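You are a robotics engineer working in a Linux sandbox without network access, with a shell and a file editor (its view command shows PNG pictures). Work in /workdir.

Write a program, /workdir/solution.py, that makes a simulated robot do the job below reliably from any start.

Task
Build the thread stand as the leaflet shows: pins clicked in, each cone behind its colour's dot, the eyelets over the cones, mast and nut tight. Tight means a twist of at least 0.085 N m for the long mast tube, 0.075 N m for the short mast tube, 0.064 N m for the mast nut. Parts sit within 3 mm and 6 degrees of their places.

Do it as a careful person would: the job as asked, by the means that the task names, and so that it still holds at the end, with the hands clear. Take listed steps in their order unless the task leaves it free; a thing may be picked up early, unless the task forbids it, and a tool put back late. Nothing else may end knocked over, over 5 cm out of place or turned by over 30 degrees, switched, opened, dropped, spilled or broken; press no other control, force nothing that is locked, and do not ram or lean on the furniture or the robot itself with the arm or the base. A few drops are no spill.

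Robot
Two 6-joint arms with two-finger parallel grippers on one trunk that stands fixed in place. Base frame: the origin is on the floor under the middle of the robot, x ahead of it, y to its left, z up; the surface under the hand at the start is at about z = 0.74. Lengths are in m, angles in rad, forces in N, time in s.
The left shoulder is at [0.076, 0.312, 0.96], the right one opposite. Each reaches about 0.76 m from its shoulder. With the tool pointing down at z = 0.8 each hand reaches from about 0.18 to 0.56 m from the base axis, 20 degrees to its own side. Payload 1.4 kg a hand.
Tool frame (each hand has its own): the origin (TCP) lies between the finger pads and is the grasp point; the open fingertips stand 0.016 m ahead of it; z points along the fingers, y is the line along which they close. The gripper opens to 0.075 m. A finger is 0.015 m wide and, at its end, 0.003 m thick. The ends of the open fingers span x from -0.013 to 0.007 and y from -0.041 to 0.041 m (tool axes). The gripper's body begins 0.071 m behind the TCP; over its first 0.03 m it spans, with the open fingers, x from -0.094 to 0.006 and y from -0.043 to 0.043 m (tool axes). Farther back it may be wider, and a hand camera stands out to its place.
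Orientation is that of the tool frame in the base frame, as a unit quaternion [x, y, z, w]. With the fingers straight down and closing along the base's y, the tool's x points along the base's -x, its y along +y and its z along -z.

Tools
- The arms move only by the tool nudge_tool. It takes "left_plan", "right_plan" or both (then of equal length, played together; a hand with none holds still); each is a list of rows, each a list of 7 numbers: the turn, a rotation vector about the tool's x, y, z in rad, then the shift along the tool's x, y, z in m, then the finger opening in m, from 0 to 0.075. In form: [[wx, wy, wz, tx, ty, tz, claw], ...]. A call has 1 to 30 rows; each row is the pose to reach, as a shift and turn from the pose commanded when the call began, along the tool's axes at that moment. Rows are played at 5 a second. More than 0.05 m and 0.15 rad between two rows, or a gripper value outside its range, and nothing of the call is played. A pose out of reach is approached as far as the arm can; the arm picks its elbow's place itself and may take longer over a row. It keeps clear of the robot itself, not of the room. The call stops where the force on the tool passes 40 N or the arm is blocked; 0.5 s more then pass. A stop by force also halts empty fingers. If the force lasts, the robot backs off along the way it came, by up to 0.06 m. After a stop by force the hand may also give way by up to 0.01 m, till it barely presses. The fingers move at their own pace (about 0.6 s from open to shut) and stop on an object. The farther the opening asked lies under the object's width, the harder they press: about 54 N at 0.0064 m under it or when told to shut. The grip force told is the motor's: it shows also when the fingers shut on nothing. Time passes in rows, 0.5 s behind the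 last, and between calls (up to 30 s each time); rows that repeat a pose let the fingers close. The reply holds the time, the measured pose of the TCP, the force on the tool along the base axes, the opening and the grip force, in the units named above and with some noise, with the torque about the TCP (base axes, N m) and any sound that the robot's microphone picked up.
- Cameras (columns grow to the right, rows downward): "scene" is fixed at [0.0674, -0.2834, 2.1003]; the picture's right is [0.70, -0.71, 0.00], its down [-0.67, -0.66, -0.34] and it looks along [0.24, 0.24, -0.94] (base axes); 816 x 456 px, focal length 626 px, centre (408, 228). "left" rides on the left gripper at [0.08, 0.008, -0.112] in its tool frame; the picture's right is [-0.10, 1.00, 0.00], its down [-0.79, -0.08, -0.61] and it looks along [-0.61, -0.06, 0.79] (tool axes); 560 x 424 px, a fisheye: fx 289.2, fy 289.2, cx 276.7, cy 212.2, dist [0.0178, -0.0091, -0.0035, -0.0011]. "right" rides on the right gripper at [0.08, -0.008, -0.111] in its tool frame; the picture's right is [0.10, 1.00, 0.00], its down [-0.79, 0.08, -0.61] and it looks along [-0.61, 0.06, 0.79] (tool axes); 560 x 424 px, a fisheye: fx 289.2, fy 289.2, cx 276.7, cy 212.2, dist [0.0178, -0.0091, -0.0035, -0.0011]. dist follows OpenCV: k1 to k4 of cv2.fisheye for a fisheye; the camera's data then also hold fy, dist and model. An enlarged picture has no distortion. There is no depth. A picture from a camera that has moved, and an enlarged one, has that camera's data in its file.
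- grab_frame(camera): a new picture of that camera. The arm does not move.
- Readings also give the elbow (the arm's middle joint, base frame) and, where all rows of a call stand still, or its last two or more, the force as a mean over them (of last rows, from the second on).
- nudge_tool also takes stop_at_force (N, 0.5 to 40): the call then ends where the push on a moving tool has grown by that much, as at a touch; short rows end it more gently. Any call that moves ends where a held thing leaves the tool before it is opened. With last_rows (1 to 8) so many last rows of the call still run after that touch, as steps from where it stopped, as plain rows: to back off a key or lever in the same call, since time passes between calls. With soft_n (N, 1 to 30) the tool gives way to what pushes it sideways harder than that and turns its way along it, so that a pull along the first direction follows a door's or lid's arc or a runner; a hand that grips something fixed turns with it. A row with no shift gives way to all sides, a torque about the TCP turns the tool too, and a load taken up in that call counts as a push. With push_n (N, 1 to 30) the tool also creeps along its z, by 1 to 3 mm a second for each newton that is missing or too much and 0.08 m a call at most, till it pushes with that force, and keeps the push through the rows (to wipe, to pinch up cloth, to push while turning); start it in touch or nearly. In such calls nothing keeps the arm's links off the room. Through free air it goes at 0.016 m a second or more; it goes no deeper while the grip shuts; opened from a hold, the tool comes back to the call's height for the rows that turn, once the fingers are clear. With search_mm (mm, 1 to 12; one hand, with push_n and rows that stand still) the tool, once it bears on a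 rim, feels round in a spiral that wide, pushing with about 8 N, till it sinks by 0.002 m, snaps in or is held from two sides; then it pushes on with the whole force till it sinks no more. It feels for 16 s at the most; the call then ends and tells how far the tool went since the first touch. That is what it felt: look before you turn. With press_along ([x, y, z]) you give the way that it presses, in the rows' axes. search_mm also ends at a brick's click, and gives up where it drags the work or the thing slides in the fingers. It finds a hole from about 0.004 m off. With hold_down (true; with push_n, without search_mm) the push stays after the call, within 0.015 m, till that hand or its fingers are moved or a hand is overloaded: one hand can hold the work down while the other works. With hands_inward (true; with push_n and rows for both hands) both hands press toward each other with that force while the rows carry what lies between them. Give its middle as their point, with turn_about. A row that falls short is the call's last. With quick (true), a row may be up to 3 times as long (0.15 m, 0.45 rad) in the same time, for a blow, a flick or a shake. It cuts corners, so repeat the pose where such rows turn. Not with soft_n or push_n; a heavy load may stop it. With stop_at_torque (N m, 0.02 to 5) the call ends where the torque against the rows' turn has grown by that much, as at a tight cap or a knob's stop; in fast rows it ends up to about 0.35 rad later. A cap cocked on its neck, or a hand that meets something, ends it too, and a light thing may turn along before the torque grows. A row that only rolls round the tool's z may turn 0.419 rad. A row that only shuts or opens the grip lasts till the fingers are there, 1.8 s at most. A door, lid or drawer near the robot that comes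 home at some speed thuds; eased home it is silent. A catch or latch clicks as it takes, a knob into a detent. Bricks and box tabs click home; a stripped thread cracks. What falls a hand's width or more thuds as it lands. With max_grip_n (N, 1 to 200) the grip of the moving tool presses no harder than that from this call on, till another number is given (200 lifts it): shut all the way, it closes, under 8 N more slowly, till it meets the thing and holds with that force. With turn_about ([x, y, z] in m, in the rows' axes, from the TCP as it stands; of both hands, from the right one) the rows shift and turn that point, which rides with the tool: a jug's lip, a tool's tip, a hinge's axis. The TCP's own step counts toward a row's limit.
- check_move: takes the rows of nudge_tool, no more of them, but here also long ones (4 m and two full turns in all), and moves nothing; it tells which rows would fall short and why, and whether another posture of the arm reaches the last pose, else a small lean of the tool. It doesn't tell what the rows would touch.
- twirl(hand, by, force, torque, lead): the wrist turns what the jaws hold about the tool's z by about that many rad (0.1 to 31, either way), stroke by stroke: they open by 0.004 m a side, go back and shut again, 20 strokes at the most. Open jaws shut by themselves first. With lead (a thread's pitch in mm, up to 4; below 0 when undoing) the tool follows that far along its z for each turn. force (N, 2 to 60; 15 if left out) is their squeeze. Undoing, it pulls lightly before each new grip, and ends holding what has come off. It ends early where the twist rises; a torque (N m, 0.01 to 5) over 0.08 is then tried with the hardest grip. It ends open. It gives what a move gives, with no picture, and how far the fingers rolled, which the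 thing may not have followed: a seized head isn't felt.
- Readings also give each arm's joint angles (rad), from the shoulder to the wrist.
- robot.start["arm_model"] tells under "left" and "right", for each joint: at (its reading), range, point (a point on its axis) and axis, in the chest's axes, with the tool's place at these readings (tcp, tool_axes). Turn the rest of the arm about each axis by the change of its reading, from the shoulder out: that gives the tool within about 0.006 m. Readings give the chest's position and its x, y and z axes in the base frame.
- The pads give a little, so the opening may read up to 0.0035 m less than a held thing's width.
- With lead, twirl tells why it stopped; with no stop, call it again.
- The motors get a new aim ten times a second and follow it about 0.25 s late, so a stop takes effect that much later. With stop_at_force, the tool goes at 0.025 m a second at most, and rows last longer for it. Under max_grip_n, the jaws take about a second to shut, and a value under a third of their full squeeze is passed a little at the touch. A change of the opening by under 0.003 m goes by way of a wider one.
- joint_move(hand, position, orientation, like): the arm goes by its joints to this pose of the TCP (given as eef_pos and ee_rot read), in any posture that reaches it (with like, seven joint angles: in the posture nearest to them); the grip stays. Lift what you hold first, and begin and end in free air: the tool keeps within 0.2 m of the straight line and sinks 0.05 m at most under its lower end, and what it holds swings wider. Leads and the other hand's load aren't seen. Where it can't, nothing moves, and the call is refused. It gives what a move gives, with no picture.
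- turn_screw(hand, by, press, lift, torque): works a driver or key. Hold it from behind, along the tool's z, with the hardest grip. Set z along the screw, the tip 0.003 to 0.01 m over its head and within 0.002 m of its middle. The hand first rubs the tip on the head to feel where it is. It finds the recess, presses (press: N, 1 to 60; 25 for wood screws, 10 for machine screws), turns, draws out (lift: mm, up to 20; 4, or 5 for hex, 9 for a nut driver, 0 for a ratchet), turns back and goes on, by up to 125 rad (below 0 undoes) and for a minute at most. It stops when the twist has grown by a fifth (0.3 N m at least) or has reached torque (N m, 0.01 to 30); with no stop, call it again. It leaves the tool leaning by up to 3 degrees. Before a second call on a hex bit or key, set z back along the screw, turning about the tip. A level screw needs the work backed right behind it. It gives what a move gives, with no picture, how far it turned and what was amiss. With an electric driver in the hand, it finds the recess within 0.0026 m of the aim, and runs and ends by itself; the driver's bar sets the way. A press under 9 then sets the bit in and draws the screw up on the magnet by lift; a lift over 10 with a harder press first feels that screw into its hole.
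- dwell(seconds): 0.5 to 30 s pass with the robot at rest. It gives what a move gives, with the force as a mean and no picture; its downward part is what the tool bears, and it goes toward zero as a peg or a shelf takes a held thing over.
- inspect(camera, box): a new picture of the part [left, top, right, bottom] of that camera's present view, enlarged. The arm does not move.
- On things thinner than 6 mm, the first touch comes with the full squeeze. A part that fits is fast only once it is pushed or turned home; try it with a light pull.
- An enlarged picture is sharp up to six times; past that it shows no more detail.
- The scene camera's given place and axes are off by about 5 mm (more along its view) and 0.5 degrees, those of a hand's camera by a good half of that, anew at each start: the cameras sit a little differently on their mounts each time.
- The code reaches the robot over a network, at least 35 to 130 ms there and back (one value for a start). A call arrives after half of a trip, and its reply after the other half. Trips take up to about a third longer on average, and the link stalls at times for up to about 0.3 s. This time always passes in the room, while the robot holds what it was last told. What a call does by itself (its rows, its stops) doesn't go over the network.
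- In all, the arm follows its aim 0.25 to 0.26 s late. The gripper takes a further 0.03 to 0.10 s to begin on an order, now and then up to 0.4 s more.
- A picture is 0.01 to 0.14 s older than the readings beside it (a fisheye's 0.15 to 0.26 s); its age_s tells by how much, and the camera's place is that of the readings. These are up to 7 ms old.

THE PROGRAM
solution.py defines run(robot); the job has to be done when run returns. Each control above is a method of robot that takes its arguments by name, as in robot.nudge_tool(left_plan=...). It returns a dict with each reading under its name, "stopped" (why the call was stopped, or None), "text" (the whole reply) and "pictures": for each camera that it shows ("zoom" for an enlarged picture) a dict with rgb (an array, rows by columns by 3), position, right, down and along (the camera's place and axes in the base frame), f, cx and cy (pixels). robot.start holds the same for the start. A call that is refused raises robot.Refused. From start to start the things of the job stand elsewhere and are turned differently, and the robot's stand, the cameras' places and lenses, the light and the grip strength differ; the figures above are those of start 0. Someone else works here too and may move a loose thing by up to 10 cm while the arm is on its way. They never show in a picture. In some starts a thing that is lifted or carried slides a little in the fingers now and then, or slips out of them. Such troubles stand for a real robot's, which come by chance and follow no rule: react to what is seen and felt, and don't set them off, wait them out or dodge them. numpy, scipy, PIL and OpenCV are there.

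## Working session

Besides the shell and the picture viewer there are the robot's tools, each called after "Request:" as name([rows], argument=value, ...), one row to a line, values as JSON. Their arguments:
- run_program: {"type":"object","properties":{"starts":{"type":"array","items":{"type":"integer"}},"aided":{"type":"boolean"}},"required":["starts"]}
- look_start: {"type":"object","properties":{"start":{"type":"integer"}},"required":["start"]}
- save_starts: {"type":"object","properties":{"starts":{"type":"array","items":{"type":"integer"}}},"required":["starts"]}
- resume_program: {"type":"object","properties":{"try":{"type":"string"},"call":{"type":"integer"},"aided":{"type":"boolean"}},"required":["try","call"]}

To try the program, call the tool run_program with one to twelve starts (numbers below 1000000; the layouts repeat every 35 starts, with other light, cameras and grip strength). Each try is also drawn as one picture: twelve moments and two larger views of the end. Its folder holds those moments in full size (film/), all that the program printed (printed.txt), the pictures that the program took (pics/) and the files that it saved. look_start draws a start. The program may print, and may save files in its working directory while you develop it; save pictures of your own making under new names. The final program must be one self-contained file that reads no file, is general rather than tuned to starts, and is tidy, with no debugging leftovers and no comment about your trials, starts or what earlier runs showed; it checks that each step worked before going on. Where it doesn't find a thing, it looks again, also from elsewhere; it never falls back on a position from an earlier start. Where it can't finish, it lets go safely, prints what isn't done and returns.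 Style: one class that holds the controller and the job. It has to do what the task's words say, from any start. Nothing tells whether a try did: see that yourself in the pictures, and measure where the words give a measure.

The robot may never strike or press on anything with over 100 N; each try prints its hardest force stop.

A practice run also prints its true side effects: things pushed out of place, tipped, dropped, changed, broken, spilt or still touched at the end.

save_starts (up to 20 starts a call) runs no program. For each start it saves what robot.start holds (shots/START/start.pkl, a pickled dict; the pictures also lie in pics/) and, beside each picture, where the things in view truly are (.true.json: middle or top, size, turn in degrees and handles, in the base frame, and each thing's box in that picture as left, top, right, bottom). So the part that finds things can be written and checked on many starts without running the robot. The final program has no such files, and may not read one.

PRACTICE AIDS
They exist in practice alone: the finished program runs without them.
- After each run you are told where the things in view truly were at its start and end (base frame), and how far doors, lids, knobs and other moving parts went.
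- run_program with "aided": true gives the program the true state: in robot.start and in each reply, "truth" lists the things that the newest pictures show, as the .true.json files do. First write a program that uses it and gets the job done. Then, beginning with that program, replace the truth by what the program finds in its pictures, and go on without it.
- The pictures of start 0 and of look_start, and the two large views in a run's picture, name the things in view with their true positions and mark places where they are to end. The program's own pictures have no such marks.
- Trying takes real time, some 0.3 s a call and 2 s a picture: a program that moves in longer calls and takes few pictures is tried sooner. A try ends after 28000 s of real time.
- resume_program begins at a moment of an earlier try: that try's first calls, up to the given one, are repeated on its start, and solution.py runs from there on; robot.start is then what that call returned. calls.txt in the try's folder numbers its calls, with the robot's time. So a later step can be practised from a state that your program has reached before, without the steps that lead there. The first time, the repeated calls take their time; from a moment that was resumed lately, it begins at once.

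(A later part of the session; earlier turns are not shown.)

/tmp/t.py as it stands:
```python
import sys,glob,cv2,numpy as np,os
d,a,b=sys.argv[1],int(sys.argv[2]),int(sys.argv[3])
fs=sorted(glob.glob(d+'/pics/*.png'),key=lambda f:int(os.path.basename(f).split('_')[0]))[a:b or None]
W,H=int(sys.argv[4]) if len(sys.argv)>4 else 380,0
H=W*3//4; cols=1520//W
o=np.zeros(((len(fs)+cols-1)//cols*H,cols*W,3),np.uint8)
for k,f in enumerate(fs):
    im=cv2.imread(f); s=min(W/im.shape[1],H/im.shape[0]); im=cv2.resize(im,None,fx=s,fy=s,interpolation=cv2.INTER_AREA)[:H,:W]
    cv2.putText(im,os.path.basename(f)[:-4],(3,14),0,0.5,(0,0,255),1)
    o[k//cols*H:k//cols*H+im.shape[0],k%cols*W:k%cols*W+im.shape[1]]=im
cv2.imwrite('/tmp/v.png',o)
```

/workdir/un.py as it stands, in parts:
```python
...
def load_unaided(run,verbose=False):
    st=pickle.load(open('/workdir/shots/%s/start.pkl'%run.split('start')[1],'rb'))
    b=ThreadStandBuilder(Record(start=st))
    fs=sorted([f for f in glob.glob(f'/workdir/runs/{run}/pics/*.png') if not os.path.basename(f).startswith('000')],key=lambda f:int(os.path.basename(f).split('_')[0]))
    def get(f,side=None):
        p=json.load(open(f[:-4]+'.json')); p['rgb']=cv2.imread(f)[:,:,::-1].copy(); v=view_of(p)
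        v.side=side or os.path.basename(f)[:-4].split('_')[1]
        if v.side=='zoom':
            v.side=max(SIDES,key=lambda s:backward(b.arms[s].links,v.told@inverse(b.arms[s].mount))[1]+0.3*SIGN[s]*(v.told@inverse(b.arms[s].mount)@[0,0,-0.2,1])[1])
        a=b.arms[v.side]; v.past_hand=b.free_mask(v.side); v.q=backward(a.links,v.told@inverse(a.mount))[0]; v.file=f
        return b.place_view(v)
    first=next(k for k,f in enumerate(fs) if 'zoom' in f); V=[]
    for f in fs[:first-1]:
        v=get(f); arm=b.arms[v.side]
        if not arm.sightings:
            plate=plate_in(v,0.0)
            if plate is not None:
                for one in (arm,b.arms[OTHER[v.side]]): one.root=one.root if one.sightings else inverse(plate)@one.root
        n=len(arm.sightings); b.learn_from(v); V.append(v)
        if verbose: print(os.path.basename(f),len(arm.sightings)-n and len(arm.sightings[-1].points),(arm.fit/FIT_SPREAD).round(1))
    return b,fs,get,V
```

Request:
run_program(starts=[600,607,614,621,628])

```text
start 600: the program ran to its end; ended at 1893 s after 1110 calls; force stops 0; side effects: none; picture: runs/040_start600/film.png
truly, at the start (base frame, m): cone holder middle [0.197, 0.064, 0.762], turned -141.0 degrees; cone holder middle [0.228, 0.294, 0.768], turned 102.0 degrees; cone holder middle [0.503, 0.373, 0.757], turned 38.0 degrees; cone holder middle [0.4, 0.36, 0.762], turned 106.0 degrees; overlock cone middle [0.35, -0.245, 0.801], turned -90.0 degrees; overlock cone middle [0.248, -0.17, 0.801], turned 126.0 degrees; overlock cone middle [0.275, -0.253, 0.801], turned 86.0 degrees; overlock cone middle [0.35, -0.16, 0.801], turned -90.0 degrees; thread guide arm middle [0.287, 0.02, 0.766], turned -90.0 degrees; spool pin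 middle [0.41, 0.2, 0.801], turned -90.0 degrees; spool pin middle [0.41, 0.248, 0.801], turned -90.0 degrees; spool pin middle [0.46, 0.224, 0.801], turned -90.0 degrees; spool pin middle [0.46, 0.272, 0.801], turned -90.0 degrees; long mast tube middle [0.45, -0.16, 0.814], turned -90.0 degrees; short mast tube middle [0.45, -0.23, 0.803], turned -90.0 degrees; mast nut middle [0.48, 0.3, 0.758], turned -90.0 degrees
truly, at the end (base frame, m): cone holder middle [0.402, 0.116, 0.789], turned -66.0 degrees; overlock cone middle [0.402, 0.116, 0.819], turned -100.0 degrees; overlock cone middle [0.403, 0.05, 0.819], turned 144.0 degrees; overlock cone middle [0.403, -0.012, 0.819], turned 81.0 degrees; overlock cone middle [0.402, -0.078, 0.819], turned -91.0 degrees; thread guide arm middle [0.426, 0.019, 0.971], turned -89.0 degrees; spool pin middle [0.403, 0.116, 0.807], turned -100.0 degrees; long mast tube middle [0.447, 0.019, 0.833], turned -90.0 degrees; short mast tube middle [0.447, 0.019, 0.936], turned -80.0 degrees; mast nut middle [0.447, 0.019, 0.985], turned 51.0 degrees
truly, parts that move: white mailer left inner wall turns from 90 (shut) to 0 (open) degrees: 0 at the start, 0 to 0 on the way, 0 at the end
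The long tube has borne a twist of 0.23 N m.
Done: long tube.
The short tube has borne a twist of 0.28 N m.
Done: short tube.
Done: pin.
Done: pin.
Done: pin.
Done: pin.
Done: holder.
Done: holder.
Looking for the holder again.
Done: holder.
Done: holder.
Done: blue cone.
Done: red cone.
The green cone has slipped out of the hand.
Looking for the cone again.
Done: green cone.
Done: yellow cone.
Done: arm.
The nut has borne a twist of 0.20 N m.
Done: nut.

start 607: the program ran to its end; ended at 1736 s after 1073 calls; force stops 0; side effects: none; picture: runs/040_start607/film.png
truly, at the start (base frame, m): cone holder middle [0.59, 0.236, 0.757], turned -52.0 degrees; cone holder middle [0.519, 0.332, 0.757], turned -114.0 degrees; cone holder middle [0.247, 0.125, 0.763], turned -70.0 degrees; cone holder middle [0.42, 0.262, 0.768], turned 166.0 degrees; overlock cone middle [0.4, -0.295, 0.801], turned -90.0 degrees; overlock cone middle [0.315, -0.21, 0.801], turned -90.0 degrees; overlock cone middle [0.315, -0.295, 0.801], turned -90.0 degrees; overlock cone middle [0.4, -0.21, 0.801], turned -90.0 degrees; thread guide arm middle [0.337, -0.03, 0.766], turned -90.0 degrees; spool pin middle [0.46, 0.15, 0.801], turned -90.0 degrees; spool pin middle [0.46, 0.198, 0.801], turned -90.0 degrees; spool pin middle [0.51, 0.174, 0.801], turned -90.0 degrees; spool pin middle [0.51, 0.222, 0.801], turned -90.0 degrees; long mast tube middle [0.5, -0.21, 0.814], turned -90.0 degrees; short mast tube middle [0.5, -0.28, 0.803], turned -90.0 degrees; mast nut middle [0.53, 0.25, 0.758], turned -90.0 degrees
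truly, at the end (base frame, m): cone holder middle [0.455, 0.067, 0.789], turned 5.0 degrees; overlock cone middle [0.455, 0.067, 0.819], turned -100.0 degrees; overlock cone middle [0.454, 0.001, 0.819], turned -70.0 degrees; overlock cone middle [0.454, -0.062, 0.819], turned -85.0 degrees; overlock cone middle [0.455, -0.129, 0.819], turned -100.0 degrees; thread guide arm middle [0.478, -0.031, 0.971], turned -90.0 degrees; spool pin middle [0.454, 0.067, 0.807], turned -90.0 degrees; long mast tube middle [0.498, -0.03, 0.833], turned -80.0 degrees; short mast tube middle [0.498, -0.03, 0.936], turned -71.0 degrees; mast nut middle [0.498, -0.03, 0.985], turned 73.0 degrees
The long tube has borne a twist of 0.32 N m.
Done: long tube.
The short tube has borne a twist of 0.18 N m.
Done: short tube.
Done: pin.
Done: pin.
Done: pin.
Done: pin.
Done: holder.
Done: holder.
Done: holder.
Looking for the holder again.
Done: holder.
Done: blue cone.
Done: red cone.
Done: green cone.
Done: yellow cone.
Done: arm.
The nut has borne a twist of 0.19 N m.
Done: nut.

start 614: the program ran to its end; ended at 1699 s after 1060 calls; force stops 0; side effects: none; picture: runs/040_start614/film.png
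truly, at the start (base frame, m): cone holder middle [0.295, 0.162, 0.762], turned -98.0 degrees; cone holder middle [0.549, 0.259, 0.762], turned -12.0 degrees; cone holder middle [0.349, 0.103, 0.768], turned 169.0 degrees; cone holder middle [0.366, 0.259, 0.762], turned 149.0 degrees; overlock cone middle [0.439, -0.333, 0.801], turned -67.0 degrees; overlock cone middle [0.365, -0.26, 0.801], turned -90.0 degrees; overlock cone middle [0.365, -0.345, 0.801], turned -90.0 degrees; overlock cone middle [0.45, -0.26, 0.801], turned -90.0 degrees; thread guide arm middle [0.387, -0.08, 0.766], turned -90.0 degrees; spool pin middle [0.51, 0.1, 0.801], turned -90.0 degrees; spool pin middle [0.51, 0.148, 0.801], turned -90.0 degrees; spool pin middle [0.56, 0.124, 0.801], turned -90.0 degrees; spool pin middle [0.56, 0.172, 0.801], turned -90.0 degrees; long mast tube middle [0.55, -0.26, 0.814], turned -90.0 degrees; short mast tube middle [0.55, -0.33, 0.803], turned -90.0 degrees; mast nut middle [0.58, 0.2, 0.758], turned -90.0 degrees
truly, at the end (base frame, m): cone holder middle [0.504, 0.017, 0.789], turned -92.0 degrees; overlock cone middle [0.504, 0.018, 0.819], turned -89.0 degrees; overlock cone middle [0.505, -0.049, 0.819], turned -85.0 degrees; overlock cone middle [0.505, -0.113, 0.819], turned -81.0 degrees; overlock cone middle [0.504, -0.177, 0.819], turned -36.0 degrees; thread guide arm middle [0.527, -0.081, 0.971], turned -91.0 degrees; spool pin middle [0.504, 0.017, 0.807], turned -90.0 degrees; long mast tube middle [0.547, -0.081, 0.833], turned -75.0 degrees; short mast tube middle [0.547, -0.081, 0.936], turned -80.0 degrees; mast nut middle [0.547, -0.081, 0.985], turned 94.0 degrees
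The long tube has borne a twist of 0.29 N m.
Done: long tube.
The short tube has borne a twist of 0.21 N m.
Done: short tube.
Looking for the cone again.
Done: pin.
Done: pin.
Done: pin.
Done: pin.
Done: holder.
Done: holder.
Done: holder.
Done: holder.
Done: blue cone.
Done: red cone.
Done: green cone.
Done: yellow cone.
Done: arm.
The nut has borne a twist of 0.16 N m.
Done: nut.

start 621: the program ran to its end; ended at 1728 s after 1078 calls; force stops 0; side effects: none; picture: runs/040_start621/film.png
truly, at the start (base frame, m): cone holder middle [0.499, 0.276, 0.757], turned 62.0 degrees; cone holder middle [0.465, 0.201, 0.768], turned 10.0 degrees; cone holder middle [0.248, 0.153, 0.763], turned 31.0 degrees; cone holder middle [0.396, 0.123, 0.768], turned -33.0 degrees; overlock cone middle [0.4, -0.345, 0.801], turned -90.0 degrees; overlock cone middle [0.315, -0.26, 0.801], turned -90.0 degrees; overlock cone middle [0.315, -0.345, 0.801], turned -90.0 degrees; overlock cone middle [0.4, -0.26, 0.801], turned -90.0 degrees; thread guide arm middle [0.337, -0.08, 0.766], turned -90.0 degrees; spool pin middle [0.46, 0.1, 0.801], turned -90.0 degrees; spool pin middle [0.46, 0.148, 0.801], turned -90.0 degrees; spool pin middle [0.51, 0.124, 0.801], turned -90.0 degrees; spool pin middle [0.51, 0.172, 0.801], turned -90.0 degrees; long mast tube middle [0.5, -0.26, 0.814], turned -90.0 degrees; short mast tube middle [0.5, -0.33, 0.803], turned -90.0 degrees; mast nut middle [0.53, 0.2, 0.758], turned -90.0 degrees
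truly, at the end (base frame, m): cone holder middle [0.454, 0.018, 0.789], turned 96.0 degrees; overlock cone middle [0.454, 0.019, 0.819], turned -90.0 degrees; overlock cone middle [0.455, -0.049, 0.819], turned -75.0 degrees; overlock cone middle [0.454, -0.113, 0.819], turned -75.0 degrees; overlock cone middle [0.454, -0.177, 0.819], turned -95.0 degrees; thread guide arm middle [0.479, -0.081, 0.971], turned -91.0 degrees; spool pin middle [0.454, 0.017, 0.807], turned -141.0 degrees; long mast tube middle [0.498, -0.081, 0.833], turned -75.0 degrees; short mast tube middle [0.498, -0.081, 0.936], turned -66.0 degrees; mast nut middle [0.498, -0.081, 0.985], turned -154.0 degrees; thread stand job board middle [0.415, -0.08, 0.752], turned -90.0 degrees
The long tube has borne a twist of 0.22 N m.
Done: long tube.
The short tube has borne a twist of 0.26 N m.
Done: short tube.
Done: pin.
Done: pin.
Done: pin.
Done: pin.
Done: holder.
Done: holder.
Done: holder.
Done: holder.
Done: blue cone.
Done: red cone.
Done: green cone.
Done: yellow cone.
Done: arm.
The nut has borne a twist of 0.15 N m.
Done: nut.

start 628: the program ran to its end; ended at 1990 s after 1174 calls; force stops 0; side effects: none; picture: runs/040_start628/film.png
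truly, at the start (base frame, m): cone holder middle [0.41, 0.408, 0.762], turned -162.0 degrees; cone holder middle [0.246, 0.268, 0.762], turned 41.0 degrees; cone holder middle [0.549, 0.408, 0.763], turned 81.0 degrees; cone holder middle [0.244, 0.133, 0.757], turned 143.0 degrees; overlock cone middle [0.4, -0.195, 0.801], turned -90.0 degrees; overlock cone middle [0.315, -0.11, 0.801], turned -90.0 degrees; overlock cone middle [0.298, -0.203, 0.801], turned -41.0 degrees; overlock cone middle [0.4, -0.11, 0.801], turned -90.0 degrees; thread guide arm middle [0.337, 0.07, 0.766], turned -90.0 degrees; spool pin middle [0.46, 0.25, 0.801], turned -90.0 degrees; spool pin middle [0.46, 0.298, 0.801], turned -90.0 degrees; spool pin middle [0.51, 0.274, 0.801], turned -90.0 degrees; spool pin middle [0.51, 0.322, 0.801], turned -90.0 degrees; long mast tube middle [0.5, -0.11, 0.814], turned -90.0 degrees; short mast tube middle [0.5, -0.18, 0.803], turned -90.0 degrees; mast nut middle [0.53, 0.35, 0.758], turned -90.0 degrees
truly, at the end (base frame, m): overlock cone middle [0.455, 0.167, 0.819], turned -90.0 degrees; overlock cone middle [0.455, 0.101, 0.819], turned -75.0 degrees; overlock cone middle [0.455, 0.038, 0.819], turned -57.0 degrees; overlock cone middle [0.454, -0.027, 0.819], turned -91.0 degrees; thread guide arm middle [0.478, 0.07, 0.971], turned -90.0 degrees; long mast tube middle [0.498, 0.07, 0.833], turned -95.0 degrees; short mast tube middle [0.498, 0.07, 0.936], turned -80.0 degrees; mast nut middle [0.498, 0.07, 0.985], turned 69.0 degrees
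The long tube has borne a twist of 0.29 N m.
Done: long tube.
The short tube has borne a twist of 0.25 N m.
Done: short tube.
Done: pin.
The pin has slipped out of the hand.
Looking for the pin again.
Looking for the pin again.
Done: pin.
Done: pin.
Done: pin.
Done: holder.
Done: holder.
Done: holder.
Done: holder.
Done: blue cone.
Done: red cone.
Done: green cone.
Done: yellow cone.
Done: arm.
The nut has borne a twist of 0.18 N m.
Done: nut.
```

```bash
cd /workdir; ls runs/040_start600/film runs/040_start600 | head -n 30; ls runs/040_start600/pics | grep png | sort -n | tail -n 5; cat > /tmp/e.py <<'E'
import sys,glob,cv2,numpy as np,os
rows=[]
for d in sys.argv[1:]:
    fs=sorted(glob.glob(d+'/pics/*.png'),key=lambda f:int(os.path.basename(f).split('_')[0]))[-3:]
    last=sorted(glob.glob(d+'/film/*.png'))[-1]
    ims=[]
    for f,W in [(last,480)]+[(f,360) for f in fs]:
        im=cv2.imread(f); H=290; s=min(W/im.shape[1],H/im.shape[0]); im=cv2.resize(im,None,fx=s,fy=s,interpolation=cv2.INTER_AREA)[:H,:W]
        o=np.zeros((H,W,3),np.uint8); o[:im.shape[0],:im.shape[1]]=im
        cv2.putText(o,d.split('start')[1]+' '+os.path.basename(f)[:-4],(3,14),0,0.5,(0,0,255),1); ims.append(o)
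    rows.append(np.hstack(ims))
cv2.imwrite('/tmp/v.png',np.vstack(rows))
E
python /tmp/e.py runs/040_start*
```

```text
runs/040_start600:
calls.txt
film
film.png
pics
printed.txt
solution.py

runs/040_start600/film:
00_0s.png
01_54s.png
02_109s.png
03_159s.png
04_278s.png
05_440s.png
06_679s.png
07_886s.png
08_1094s.png
09_1278s.png
10_1571s.png
11_1893s.png
1066_zoom.png
1070_zoom.png
1169_right.png
1171_zoom.png
1174_zoom.png
```

View /tmp/v.png

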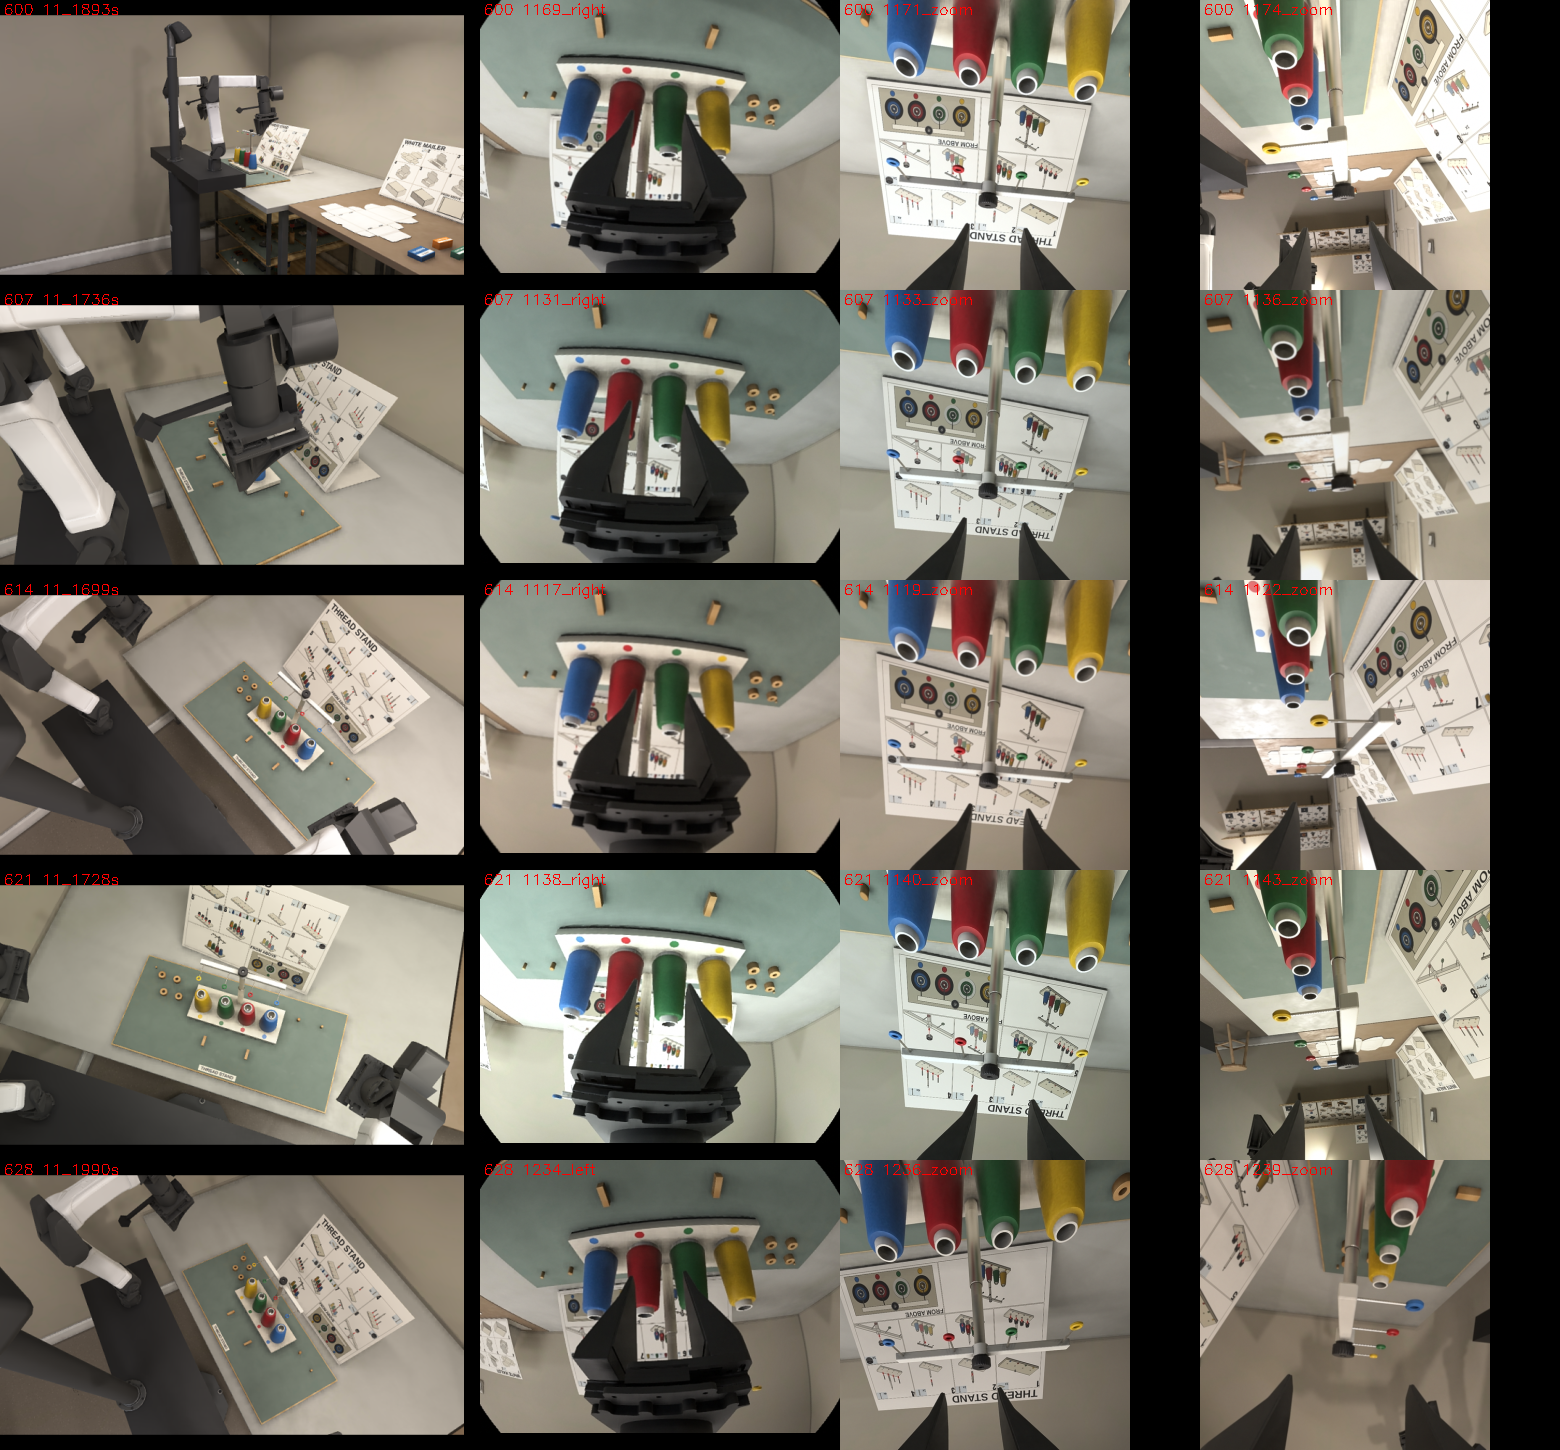

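Request:
run_program(starts=[602,609,616,623,630])

```text
start 602: the program ran to its end; ended at 1883 s after 1195 calls; force stops 0; side effects: none; picture: runs/041_start602/film.png
truly, at the start (base frame, m): cone holder middle [0.296, 0.369, 0.757], turned 40.0 degrees; cone holder middle [0.421, 0.362, 0.757], turned -140.0 degrees; cone holder middle [0.271, 0.168, 0.768], turned 25.0 degrees; cone holder middle [0.176, 0.321, 0.757], turned -105.0 degrees; overlock cone middle [0.345, -0.229, 0.801], turned 6.0 degrees; overlock cone middle [0.265, -0.16, 0.801], turned -90.0 degrees; overlock cone middle [0.265, -0.245, 0.801], turned -90.0 degrees; overlock cone middle [0.35, -0.16, 0.801], turned -90.0 degrees; thread guide arm middle [0.287, 0.02, 0.766], turned -90.0 degrees; spool pin middle [0.41, 0.2, 0.801], turned -90.0 degrees; spool pin middle [0.41, 0.248, 0.801], turned -90.0 degrees; spool pin middle [0.46, 0.224, 0.801], turned -90.0 degrees; spool pin middle [0.46, 0.272, 0.801], turned -90.0 degrees; long mast tube middle [0.45, -0.16, 0.814], turned -90.0 degrees; short mast tube middle [0.45, -0.23, 0.803], turned -90.0 degrees; mast nut middle [0.48, 0.3, 0.758], turned -90.0 degrees
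truly, at the end (base frame, m): overlock cone middle [0.405, 0.116, 0.819], turned -3.0 degrees; overlock cone middle [0.407, 0.052, 0.819], turned -69.0 degrees; overlock cone middle [0.406, -0.012, 0.819], turned -109.0 degrees; overlock cone middle [0.404, -0.078, 0.819], turned -90.0 degrees; thread guide arm middle [0.429, 0.02, 0.971], turned -90.0 degrees; long mast tube middle [0.449, 0.02, 0.833], turned -90.0 degrees; short mast tube middle [0.449, 0.02, 0.936], turned -80.0 degrees; mast nut middle [0.449, 0.02, 0.985], turned 58.0 degrees
The long tube has borne a twist of 0.30 N m.
Done: long tube.
The short tube has borne a twist of 0.22 N m.
Done: short tube.
Done: pin.
Done: pin.
Done: pin.
Done: pin.
Done: holder.
Done: holder.
Done: holder.
Looking for the holder again.
Done: holder.
Done: blue cone.
Done: red cone.
Done: green cone.
Done: yellow cone.
Done: arm.
The nut has borne a twist of 0.26 N m.
Done: nut.

start 609: the program ran to its end; ended at 1677 s after 1032 calls; force stops 0; side effects: none; picture: runs/041_start609/film.png
truly, at the start (base frame, m): cone holder middle [0.335, 0.281, 0.768], turned -54.0 degrees; cone holder middle [0.422, 0.324, 0.757], turned -61.0 degrees; cone holder middle [0.648, 0.285, 0.757], turned 166.0 degrees; cone holder middle [0.294, 0.174, 0.757], turned 34.0 degrees; overlock cone middle [0.463, -0.294, 0.801], turned 73.0 degrees; overlock cone middle [0.365, -0.21, 0.801], turned -90.0 degrees; overlock cone middle [0.365, -0.295, 0.801], turned -90.0 degrees; overlock cone middle [0.45, -0.21, 0.801], turned -90.0 degrees; thread guide arm middle [0.387, -0.03, 0.766], turned -90.0 degrees; spool pin middle [0.51, 0.15, 0.801], turned -90.0 degrees; spool pin middle [0.51,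 0.198, 0.801], turned -90.0 degrees; spool pin middle [0.56, 0.174, 0.801], turned -90.0 degrees; spool pin middle [0.56, 0.222, 0.801], turned -90.0 degrees; long mast tube middle [0.55, -0.21, 0.814], turned -90.0 degrees; short mast tube middle [0.55, -0.28, 0.803], turned -90.0 degrees; mast nut middle [0.58, 0.25, 0.758], turned -90.0 degrees
truly, at the end (base frame, m): cone holder middle [0.502, 0.066, 0.789], turned 6.0 degrees; overlock cone middle [0.502, 0.067, 0.819], turned 62.0 degrees; overlock cone middle [0.502, 0.0, 0.819], turned -75.0 degrees; overlock cone middle [0.502, -0.064, 0.819], turned -86.0 degrees; overlock cone middle [0.501, -0.13, 0.819], turned -111.0 degrees; thread guide arm middle [0.525, -0.032, 0.971], turned -91.0 degrees; spool pin middle [0.501, 0.065, 0.807], turned -101.0 degrees; long mast tube middle [0.545, -0.032, 0.833], turned -81.0 degrees; short mast tube middle [0.545, -0.032, 0.936], turned -65.0 degrees; mast nut middle [0.545, -0.032, 0.985], turned 71.0 degrees
The long tube has borne a twist of 0.27 N m.
Done: long tube.
The short tube has borne a twist of 0.22 N m.
Done: short tube.
Done: pin.
Done: pin.
Done: pin.
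Done: pin.
Done: holder.
Done: holder.
Done: holder.
Done: holder.
Done: blue cone.
Done: red cone.
Done: green cone.
Done: yellow cone.
Done: arm.
The nut has borne a twist of 0.34 N m.
Done: nut.

start 616: the program ran to its end; ended at 1806 s after 1106 calls; force stops 0; side effects: none; picture: runs/041_start616/film.png
truly, at the start (base frame, m): cone holder middle [0.203, 0.002, 0.764], turned -12.0 degrees; cone holder middle [0.267, 0.36, 0.762], turned -122.0 degrees; cone holder middle [0.237, 0.247, 0.768], turned 157.0 degrees; cone holder middle [0.33, 0.366, 0.757], turned 96.0 degrees; overlock cone middle [0.35, -0.245, 0.801], turned -90.0 degrees; overlock cone middle [0.265, -0.16, 0.801], turned -90.0 degrees; overlock cone middle [0.277, -0.257, 0.801], turned -19.0 degrees; overlock cone middle [0.35, -0.16, 0.801], turned -90.0 degrees; thread guide arm middle [0.287, 0.02, 0.766], turned -90.0 degrees; spool pin middle [0.41, 0.2, 0.801], turned -90.0 degrees; spool pin middle [0.41, 0.248, 0.801], turned -90.0 degrees; spool pin middle [0.46, 0.224, 0.801], turned -90.0 degrees; spool pin middle [0.46, 0.272, 0.801], turned -90.0 degrees; long mast tube middle [0.45, -0.16, 0.814], turned -90.0 degrees; short mast tube middle [0.45, -0.23, 0.803], turned -90.0 degrees; mast nut middle [0.48, 0.3, 0.758], turned -90.0 degrees
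truly, at the end (base frame, m): overlock cone middle [0.405, 0.117, 0.819], turned -100.0 degrees; overlock cone middle [0.405, 0.051, 0.819], turned -79.0 degrees; overlock cone middle [0.405, -0.012, 0.819], turned -24.0 degrees; overlock cone middle [0.404, -0.078, 0.819], turned -90.0 degrees; thread guide arm middle [0.428, 0.02, 0.971], turned -91.0 degrees; long mast tube middle [0.448, 0.019, 0.833], turned -90.0 degrees; short mast tube middle [0.448, 0.019, 0.936], turned -61.0 degrees; mast nut middle [0.448, 0.019, 0.985], turned 58.0 degrees
Looking for the cone again.
The long tube has borne a twist of 0.30 N m.
Done: long tube.
The short tube has borne a twist of 0.27 N m.
Done: short tube.
Done: pin.
Done: pin.
Done: pin.
Done: pin.
Looking for the holder again.
Done: holder.
Done: holder.
Done: holder.
Done: holder.
The blue cone has slipped out of the hand.
Looking for the cone again.
Done: blue cone.
Done: red cone.
Done: green cone.
Done: yellow cone.
Done: arm.
The nut has borne a twist of 0.25 N m.
Done: nut.

start 623: the program ran to its end; ended at 1544 s after 979 calls; force stops 0; side effects: none; picture: runs/041_start623/film.png
truly, at the start (base frame, m): cone holder middle [0.409, 0.312, 0.762], turned 164.0 degrees; cone holder middle [0.352, 0.225, 0.768], turned 82.0 degrees; cone holder middle [0.263, 0.302, 0.764], turned 3.0 degrees; cone holder middle [0.538, 0.236, 0.757], turned -9.0 degrees; overlock cone middle [0.365, -0.281, 0.801], turned 171.0 degrees; overlock cone middle [0.265, -0.21, 0.801], turned -90.0 degrees; overlock cone middle [0.265, -0.295, 0.801], turned -90.0 degrees; overlock cone middle [0.35, -0.21, 0.801], turned -90.0 degrees; thread guide arm middle [0.287, -0.03, 0.766], turned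 -90.0 degrees; spool pin middle [0.41, 0.15, 0.801], turned -90.0 degrees; spool pin middle [0.41, 0.198, 0.801], turned -90.0 degrees; spool pin middle [0.46, 0.174, 0.801], turned -90.0 degrees; spool pin middle [0.46, 0.222, 0.801], turned -90.0 degrees; long mast tube middle [0.45, -0.21, 0.814], turned -90.0 degrees; short mast tube middle [0.45, -0.28, 0.803], turned -90.0 degrees; mast nut middle [0.48, 0.25, 0.758], turned -90.0 degrees
truly, at the end (base frame, m): overlock cone middle [0.406, 0.067, 0.819], turned 164.0 degrees; overlock cone middle [0.403, 0.001, 0.819], turned -74.0 degrees; overlock cone middle [0.404, -0.061, 0.819], turned -100.0 degrees; overlock cone middle [0.405, -0.129, 0.819], turned -90.0 degrees; thread guide arm middle [0.347, -0.033, 0.776], turned -94.0 degrees; long mast tube middle [0.448, -0.03, 0.833], turned -80.0 degrees; short mast tube middle [0.448, -0.03, 0.936], turned -35.0 degrees; mast nut middle [0.48, 0.25, 0.758], turned -90.0 degrees
The long tube has borne a twist of 0.35 N m.
Done: long tube.
The short tube has borne a twist of 0.25 N m.
Done: short tube.
Looking for the cone again.
Done: pin.
Done: pin.
Done: pin.
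Done: pin.
Done: holder.
Done: holder.
Done: holder.
Done: holder.
Done: blue cone.
Done: red cone.
The green cone has slipped out of the hand.
Looking for the cone again.
The green cone has slipped out of the hand.
Looking for the cone again.
Done: green cone.
Done: yellow cone.
The arm has slipped out of the hand.
Looking for the arm again.
Stopped: no grip reaches the arm and its seat. Not done: arm, nut.

start 630: the program ran to its end; ended at 1943 s after 1196 calls; force stops 0; side effects: none; picture: runs/041_start630/film.png
truly, at the start (base frame, m): cone holder middle [0.46, 0.198, 0.768], turned -91.0 degrees; cone holder middle [0.464, 0.285, 0.757], turned -86.0 degrees; cone holder middle [0.606, -0.004, 0.768], turned -175.0 degrees; cone holder middle [0.298, -0.061, 0.763], turned -134.0 degrees; overlock cone middle [0.465, -0.336, 0.801], turned -63.0 degrees; overlock cone middle [0.365, -0.26, 0.801], turned -90.0 degrees; overlock cone middle [0.372, -0.337, 0.801], turned -99.0 degrees; overlock cone middle [0.45, -0.26, 0.801], turned -90.0 degrees; thread guide arm middle [0.387, -0.08, 0.766], turned -90.0 degrees; spool pin middle [0.51, 0.1, 0.801], turned -90.0 degrees; spool pin middle [0.51, 0.148, 0.801], turned -90.0 degrees; spool pin middle [0.56, 0.124, 0.801], turned -90.0 degrees; spool pin middle [0.56, 0.172, 0.801], turned -90.0 degrees; long mast tube middle [0.55, -0.26, 0.814], turned -90.0 degrees; short mast tube middle [0.55, -0.33, 0.803], turned -90.0 degrees; mast nut middle [0.58, 0.2, 0.758], turned -90.0 degrees
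truly, at the end (base frame, m): cone holder middle [0.504, 0.017, 0.789], turned -179.0 degrees; overlock cone middle [0.504, 0.018, 0.819], turned -68.0 degrees; overlock cone middle [0.505, -0.05, 0.819], turned -75.0 degrees; overlock cone middle [0.504, -0.112, 0.819], turned -84.0 degrees; overlock cone middle [0.505, -0.179, 0.819], turned -95.0 degrees; thread guide arm middle [0.528, -0.081, 0.971], turned -91.0 degrees; spool pin middle [0.504, 0.017, 0.807], turned -100.0 degrees; long mast tube middle [0.548, -0.081, 0.833], turned -76.0 degrees; short mast tube middle [0.548, -0.081, 0.936], turned -51.0 degrees; mast nut middle [0.548, -0.081, 0.985], turned 101.0 degrees
The long tube has borne a twist of 0.28 N m.
Done: long tube.
The short tube has borne a twist of 0.31 N m.
Done: short tube.
Done: pin.
Done: pin.
Done: pin.
Done: pin.
Done: holder.
Done: holder.
Done: holder.
Done: holder.
Done: blue cone.
Done: red cone.
Done: green cone.
Done: yellow cone.
Done: arm.
The nut has borne a twist of 0.20 N m.
Done: nut.
```

```bash
cd /workdir; cmp solution.py /tmp/final_040.py && echo same; python /tmp/e.py runs/041_start*; cp /tmp/v.png /tmp/v1.png; tail -n 62 runs/041_start623/calls.txt | cut -c1-200; python /tmp/t.py runs/041_start623 -24 0 380
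```

```text
same
918 1448.6 s nudge_tool
919 1449.6 s nudge_tool
920 1449.8 s inspect
921 1453.7 s nudge_tool
922 1453.8 s inspect
923 1457.1 s nudge_tool
924 1458.3 s nudge_tool
925 1459.3 s nudge_tool
926 1460.4 s nudge_tool
927 1461.4 s nudge_tool
928 1462.5 s nudge_tool
929 1463.6 s nudge_tool
930 1464.6 s nudge_tool
931 1465.7 s nudge_tool
932 1466.7 s nudge_tool
933 1467.8 s nudge_tool
934 1468.9 s nudge_tool
935 1469.9 s nudge_tool
936 1471.0 s nudge_tool
937 1472.0 s nudge_tool
938 1473.1 s nudge_tool
939 1474.1 s nudge_tool
940 1475.2 s nudge_tool
941 1476.2 s nudge_tool
942 1477.3 s nudge_tool
943 1478.1 s nudge_tool
944 1481.0 s nudge_tool
945 1481.1 s inspect
946 1485.9 s nudge_tool
947 1490.8 s nudge_tool
948 1490.9 s inspect
949 1492.1 s nudge_tool
950 1493.1 s nudge_tool
951 1494.2 s nudge_tool
952 1495.3 s nudge_tool
953 1496.3 s nudge_tool
954 1497.4 s nudge_tool
955 1499.2 s nudge_tool
956 1500.7 s nudge_tool
957 1504.2 s nudge_tool
958 1507.8 s nudge_tool
959 1510.0 s nudge_tool
960 1510.2 s grab_frame
961 1512.2 s nudge_tool
962 1512.4 s grab_frame
963 1517.1 s nudge_tool
964 1517.2 s grab_frame
965 1519.4 s nudge_tool
966 1519.6 s grab_frame
967 1524.7 s nudge_tool
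968 1528.1 s nudge_tool
969 1528.2 s grab_frame
970 1532.2 s nudge_tool
971 1532.3 s grab_frame
972 1532.5 s inspect
973 1536.8 s nudge_tool
974 1536.9 s grab_frame
975 1537.0 s inspect
976 1539.7 s nudge_tool
977 1539.9 s grab_frame
978 1540.0 s inspect
979 1543.6 s nudge_tool
```

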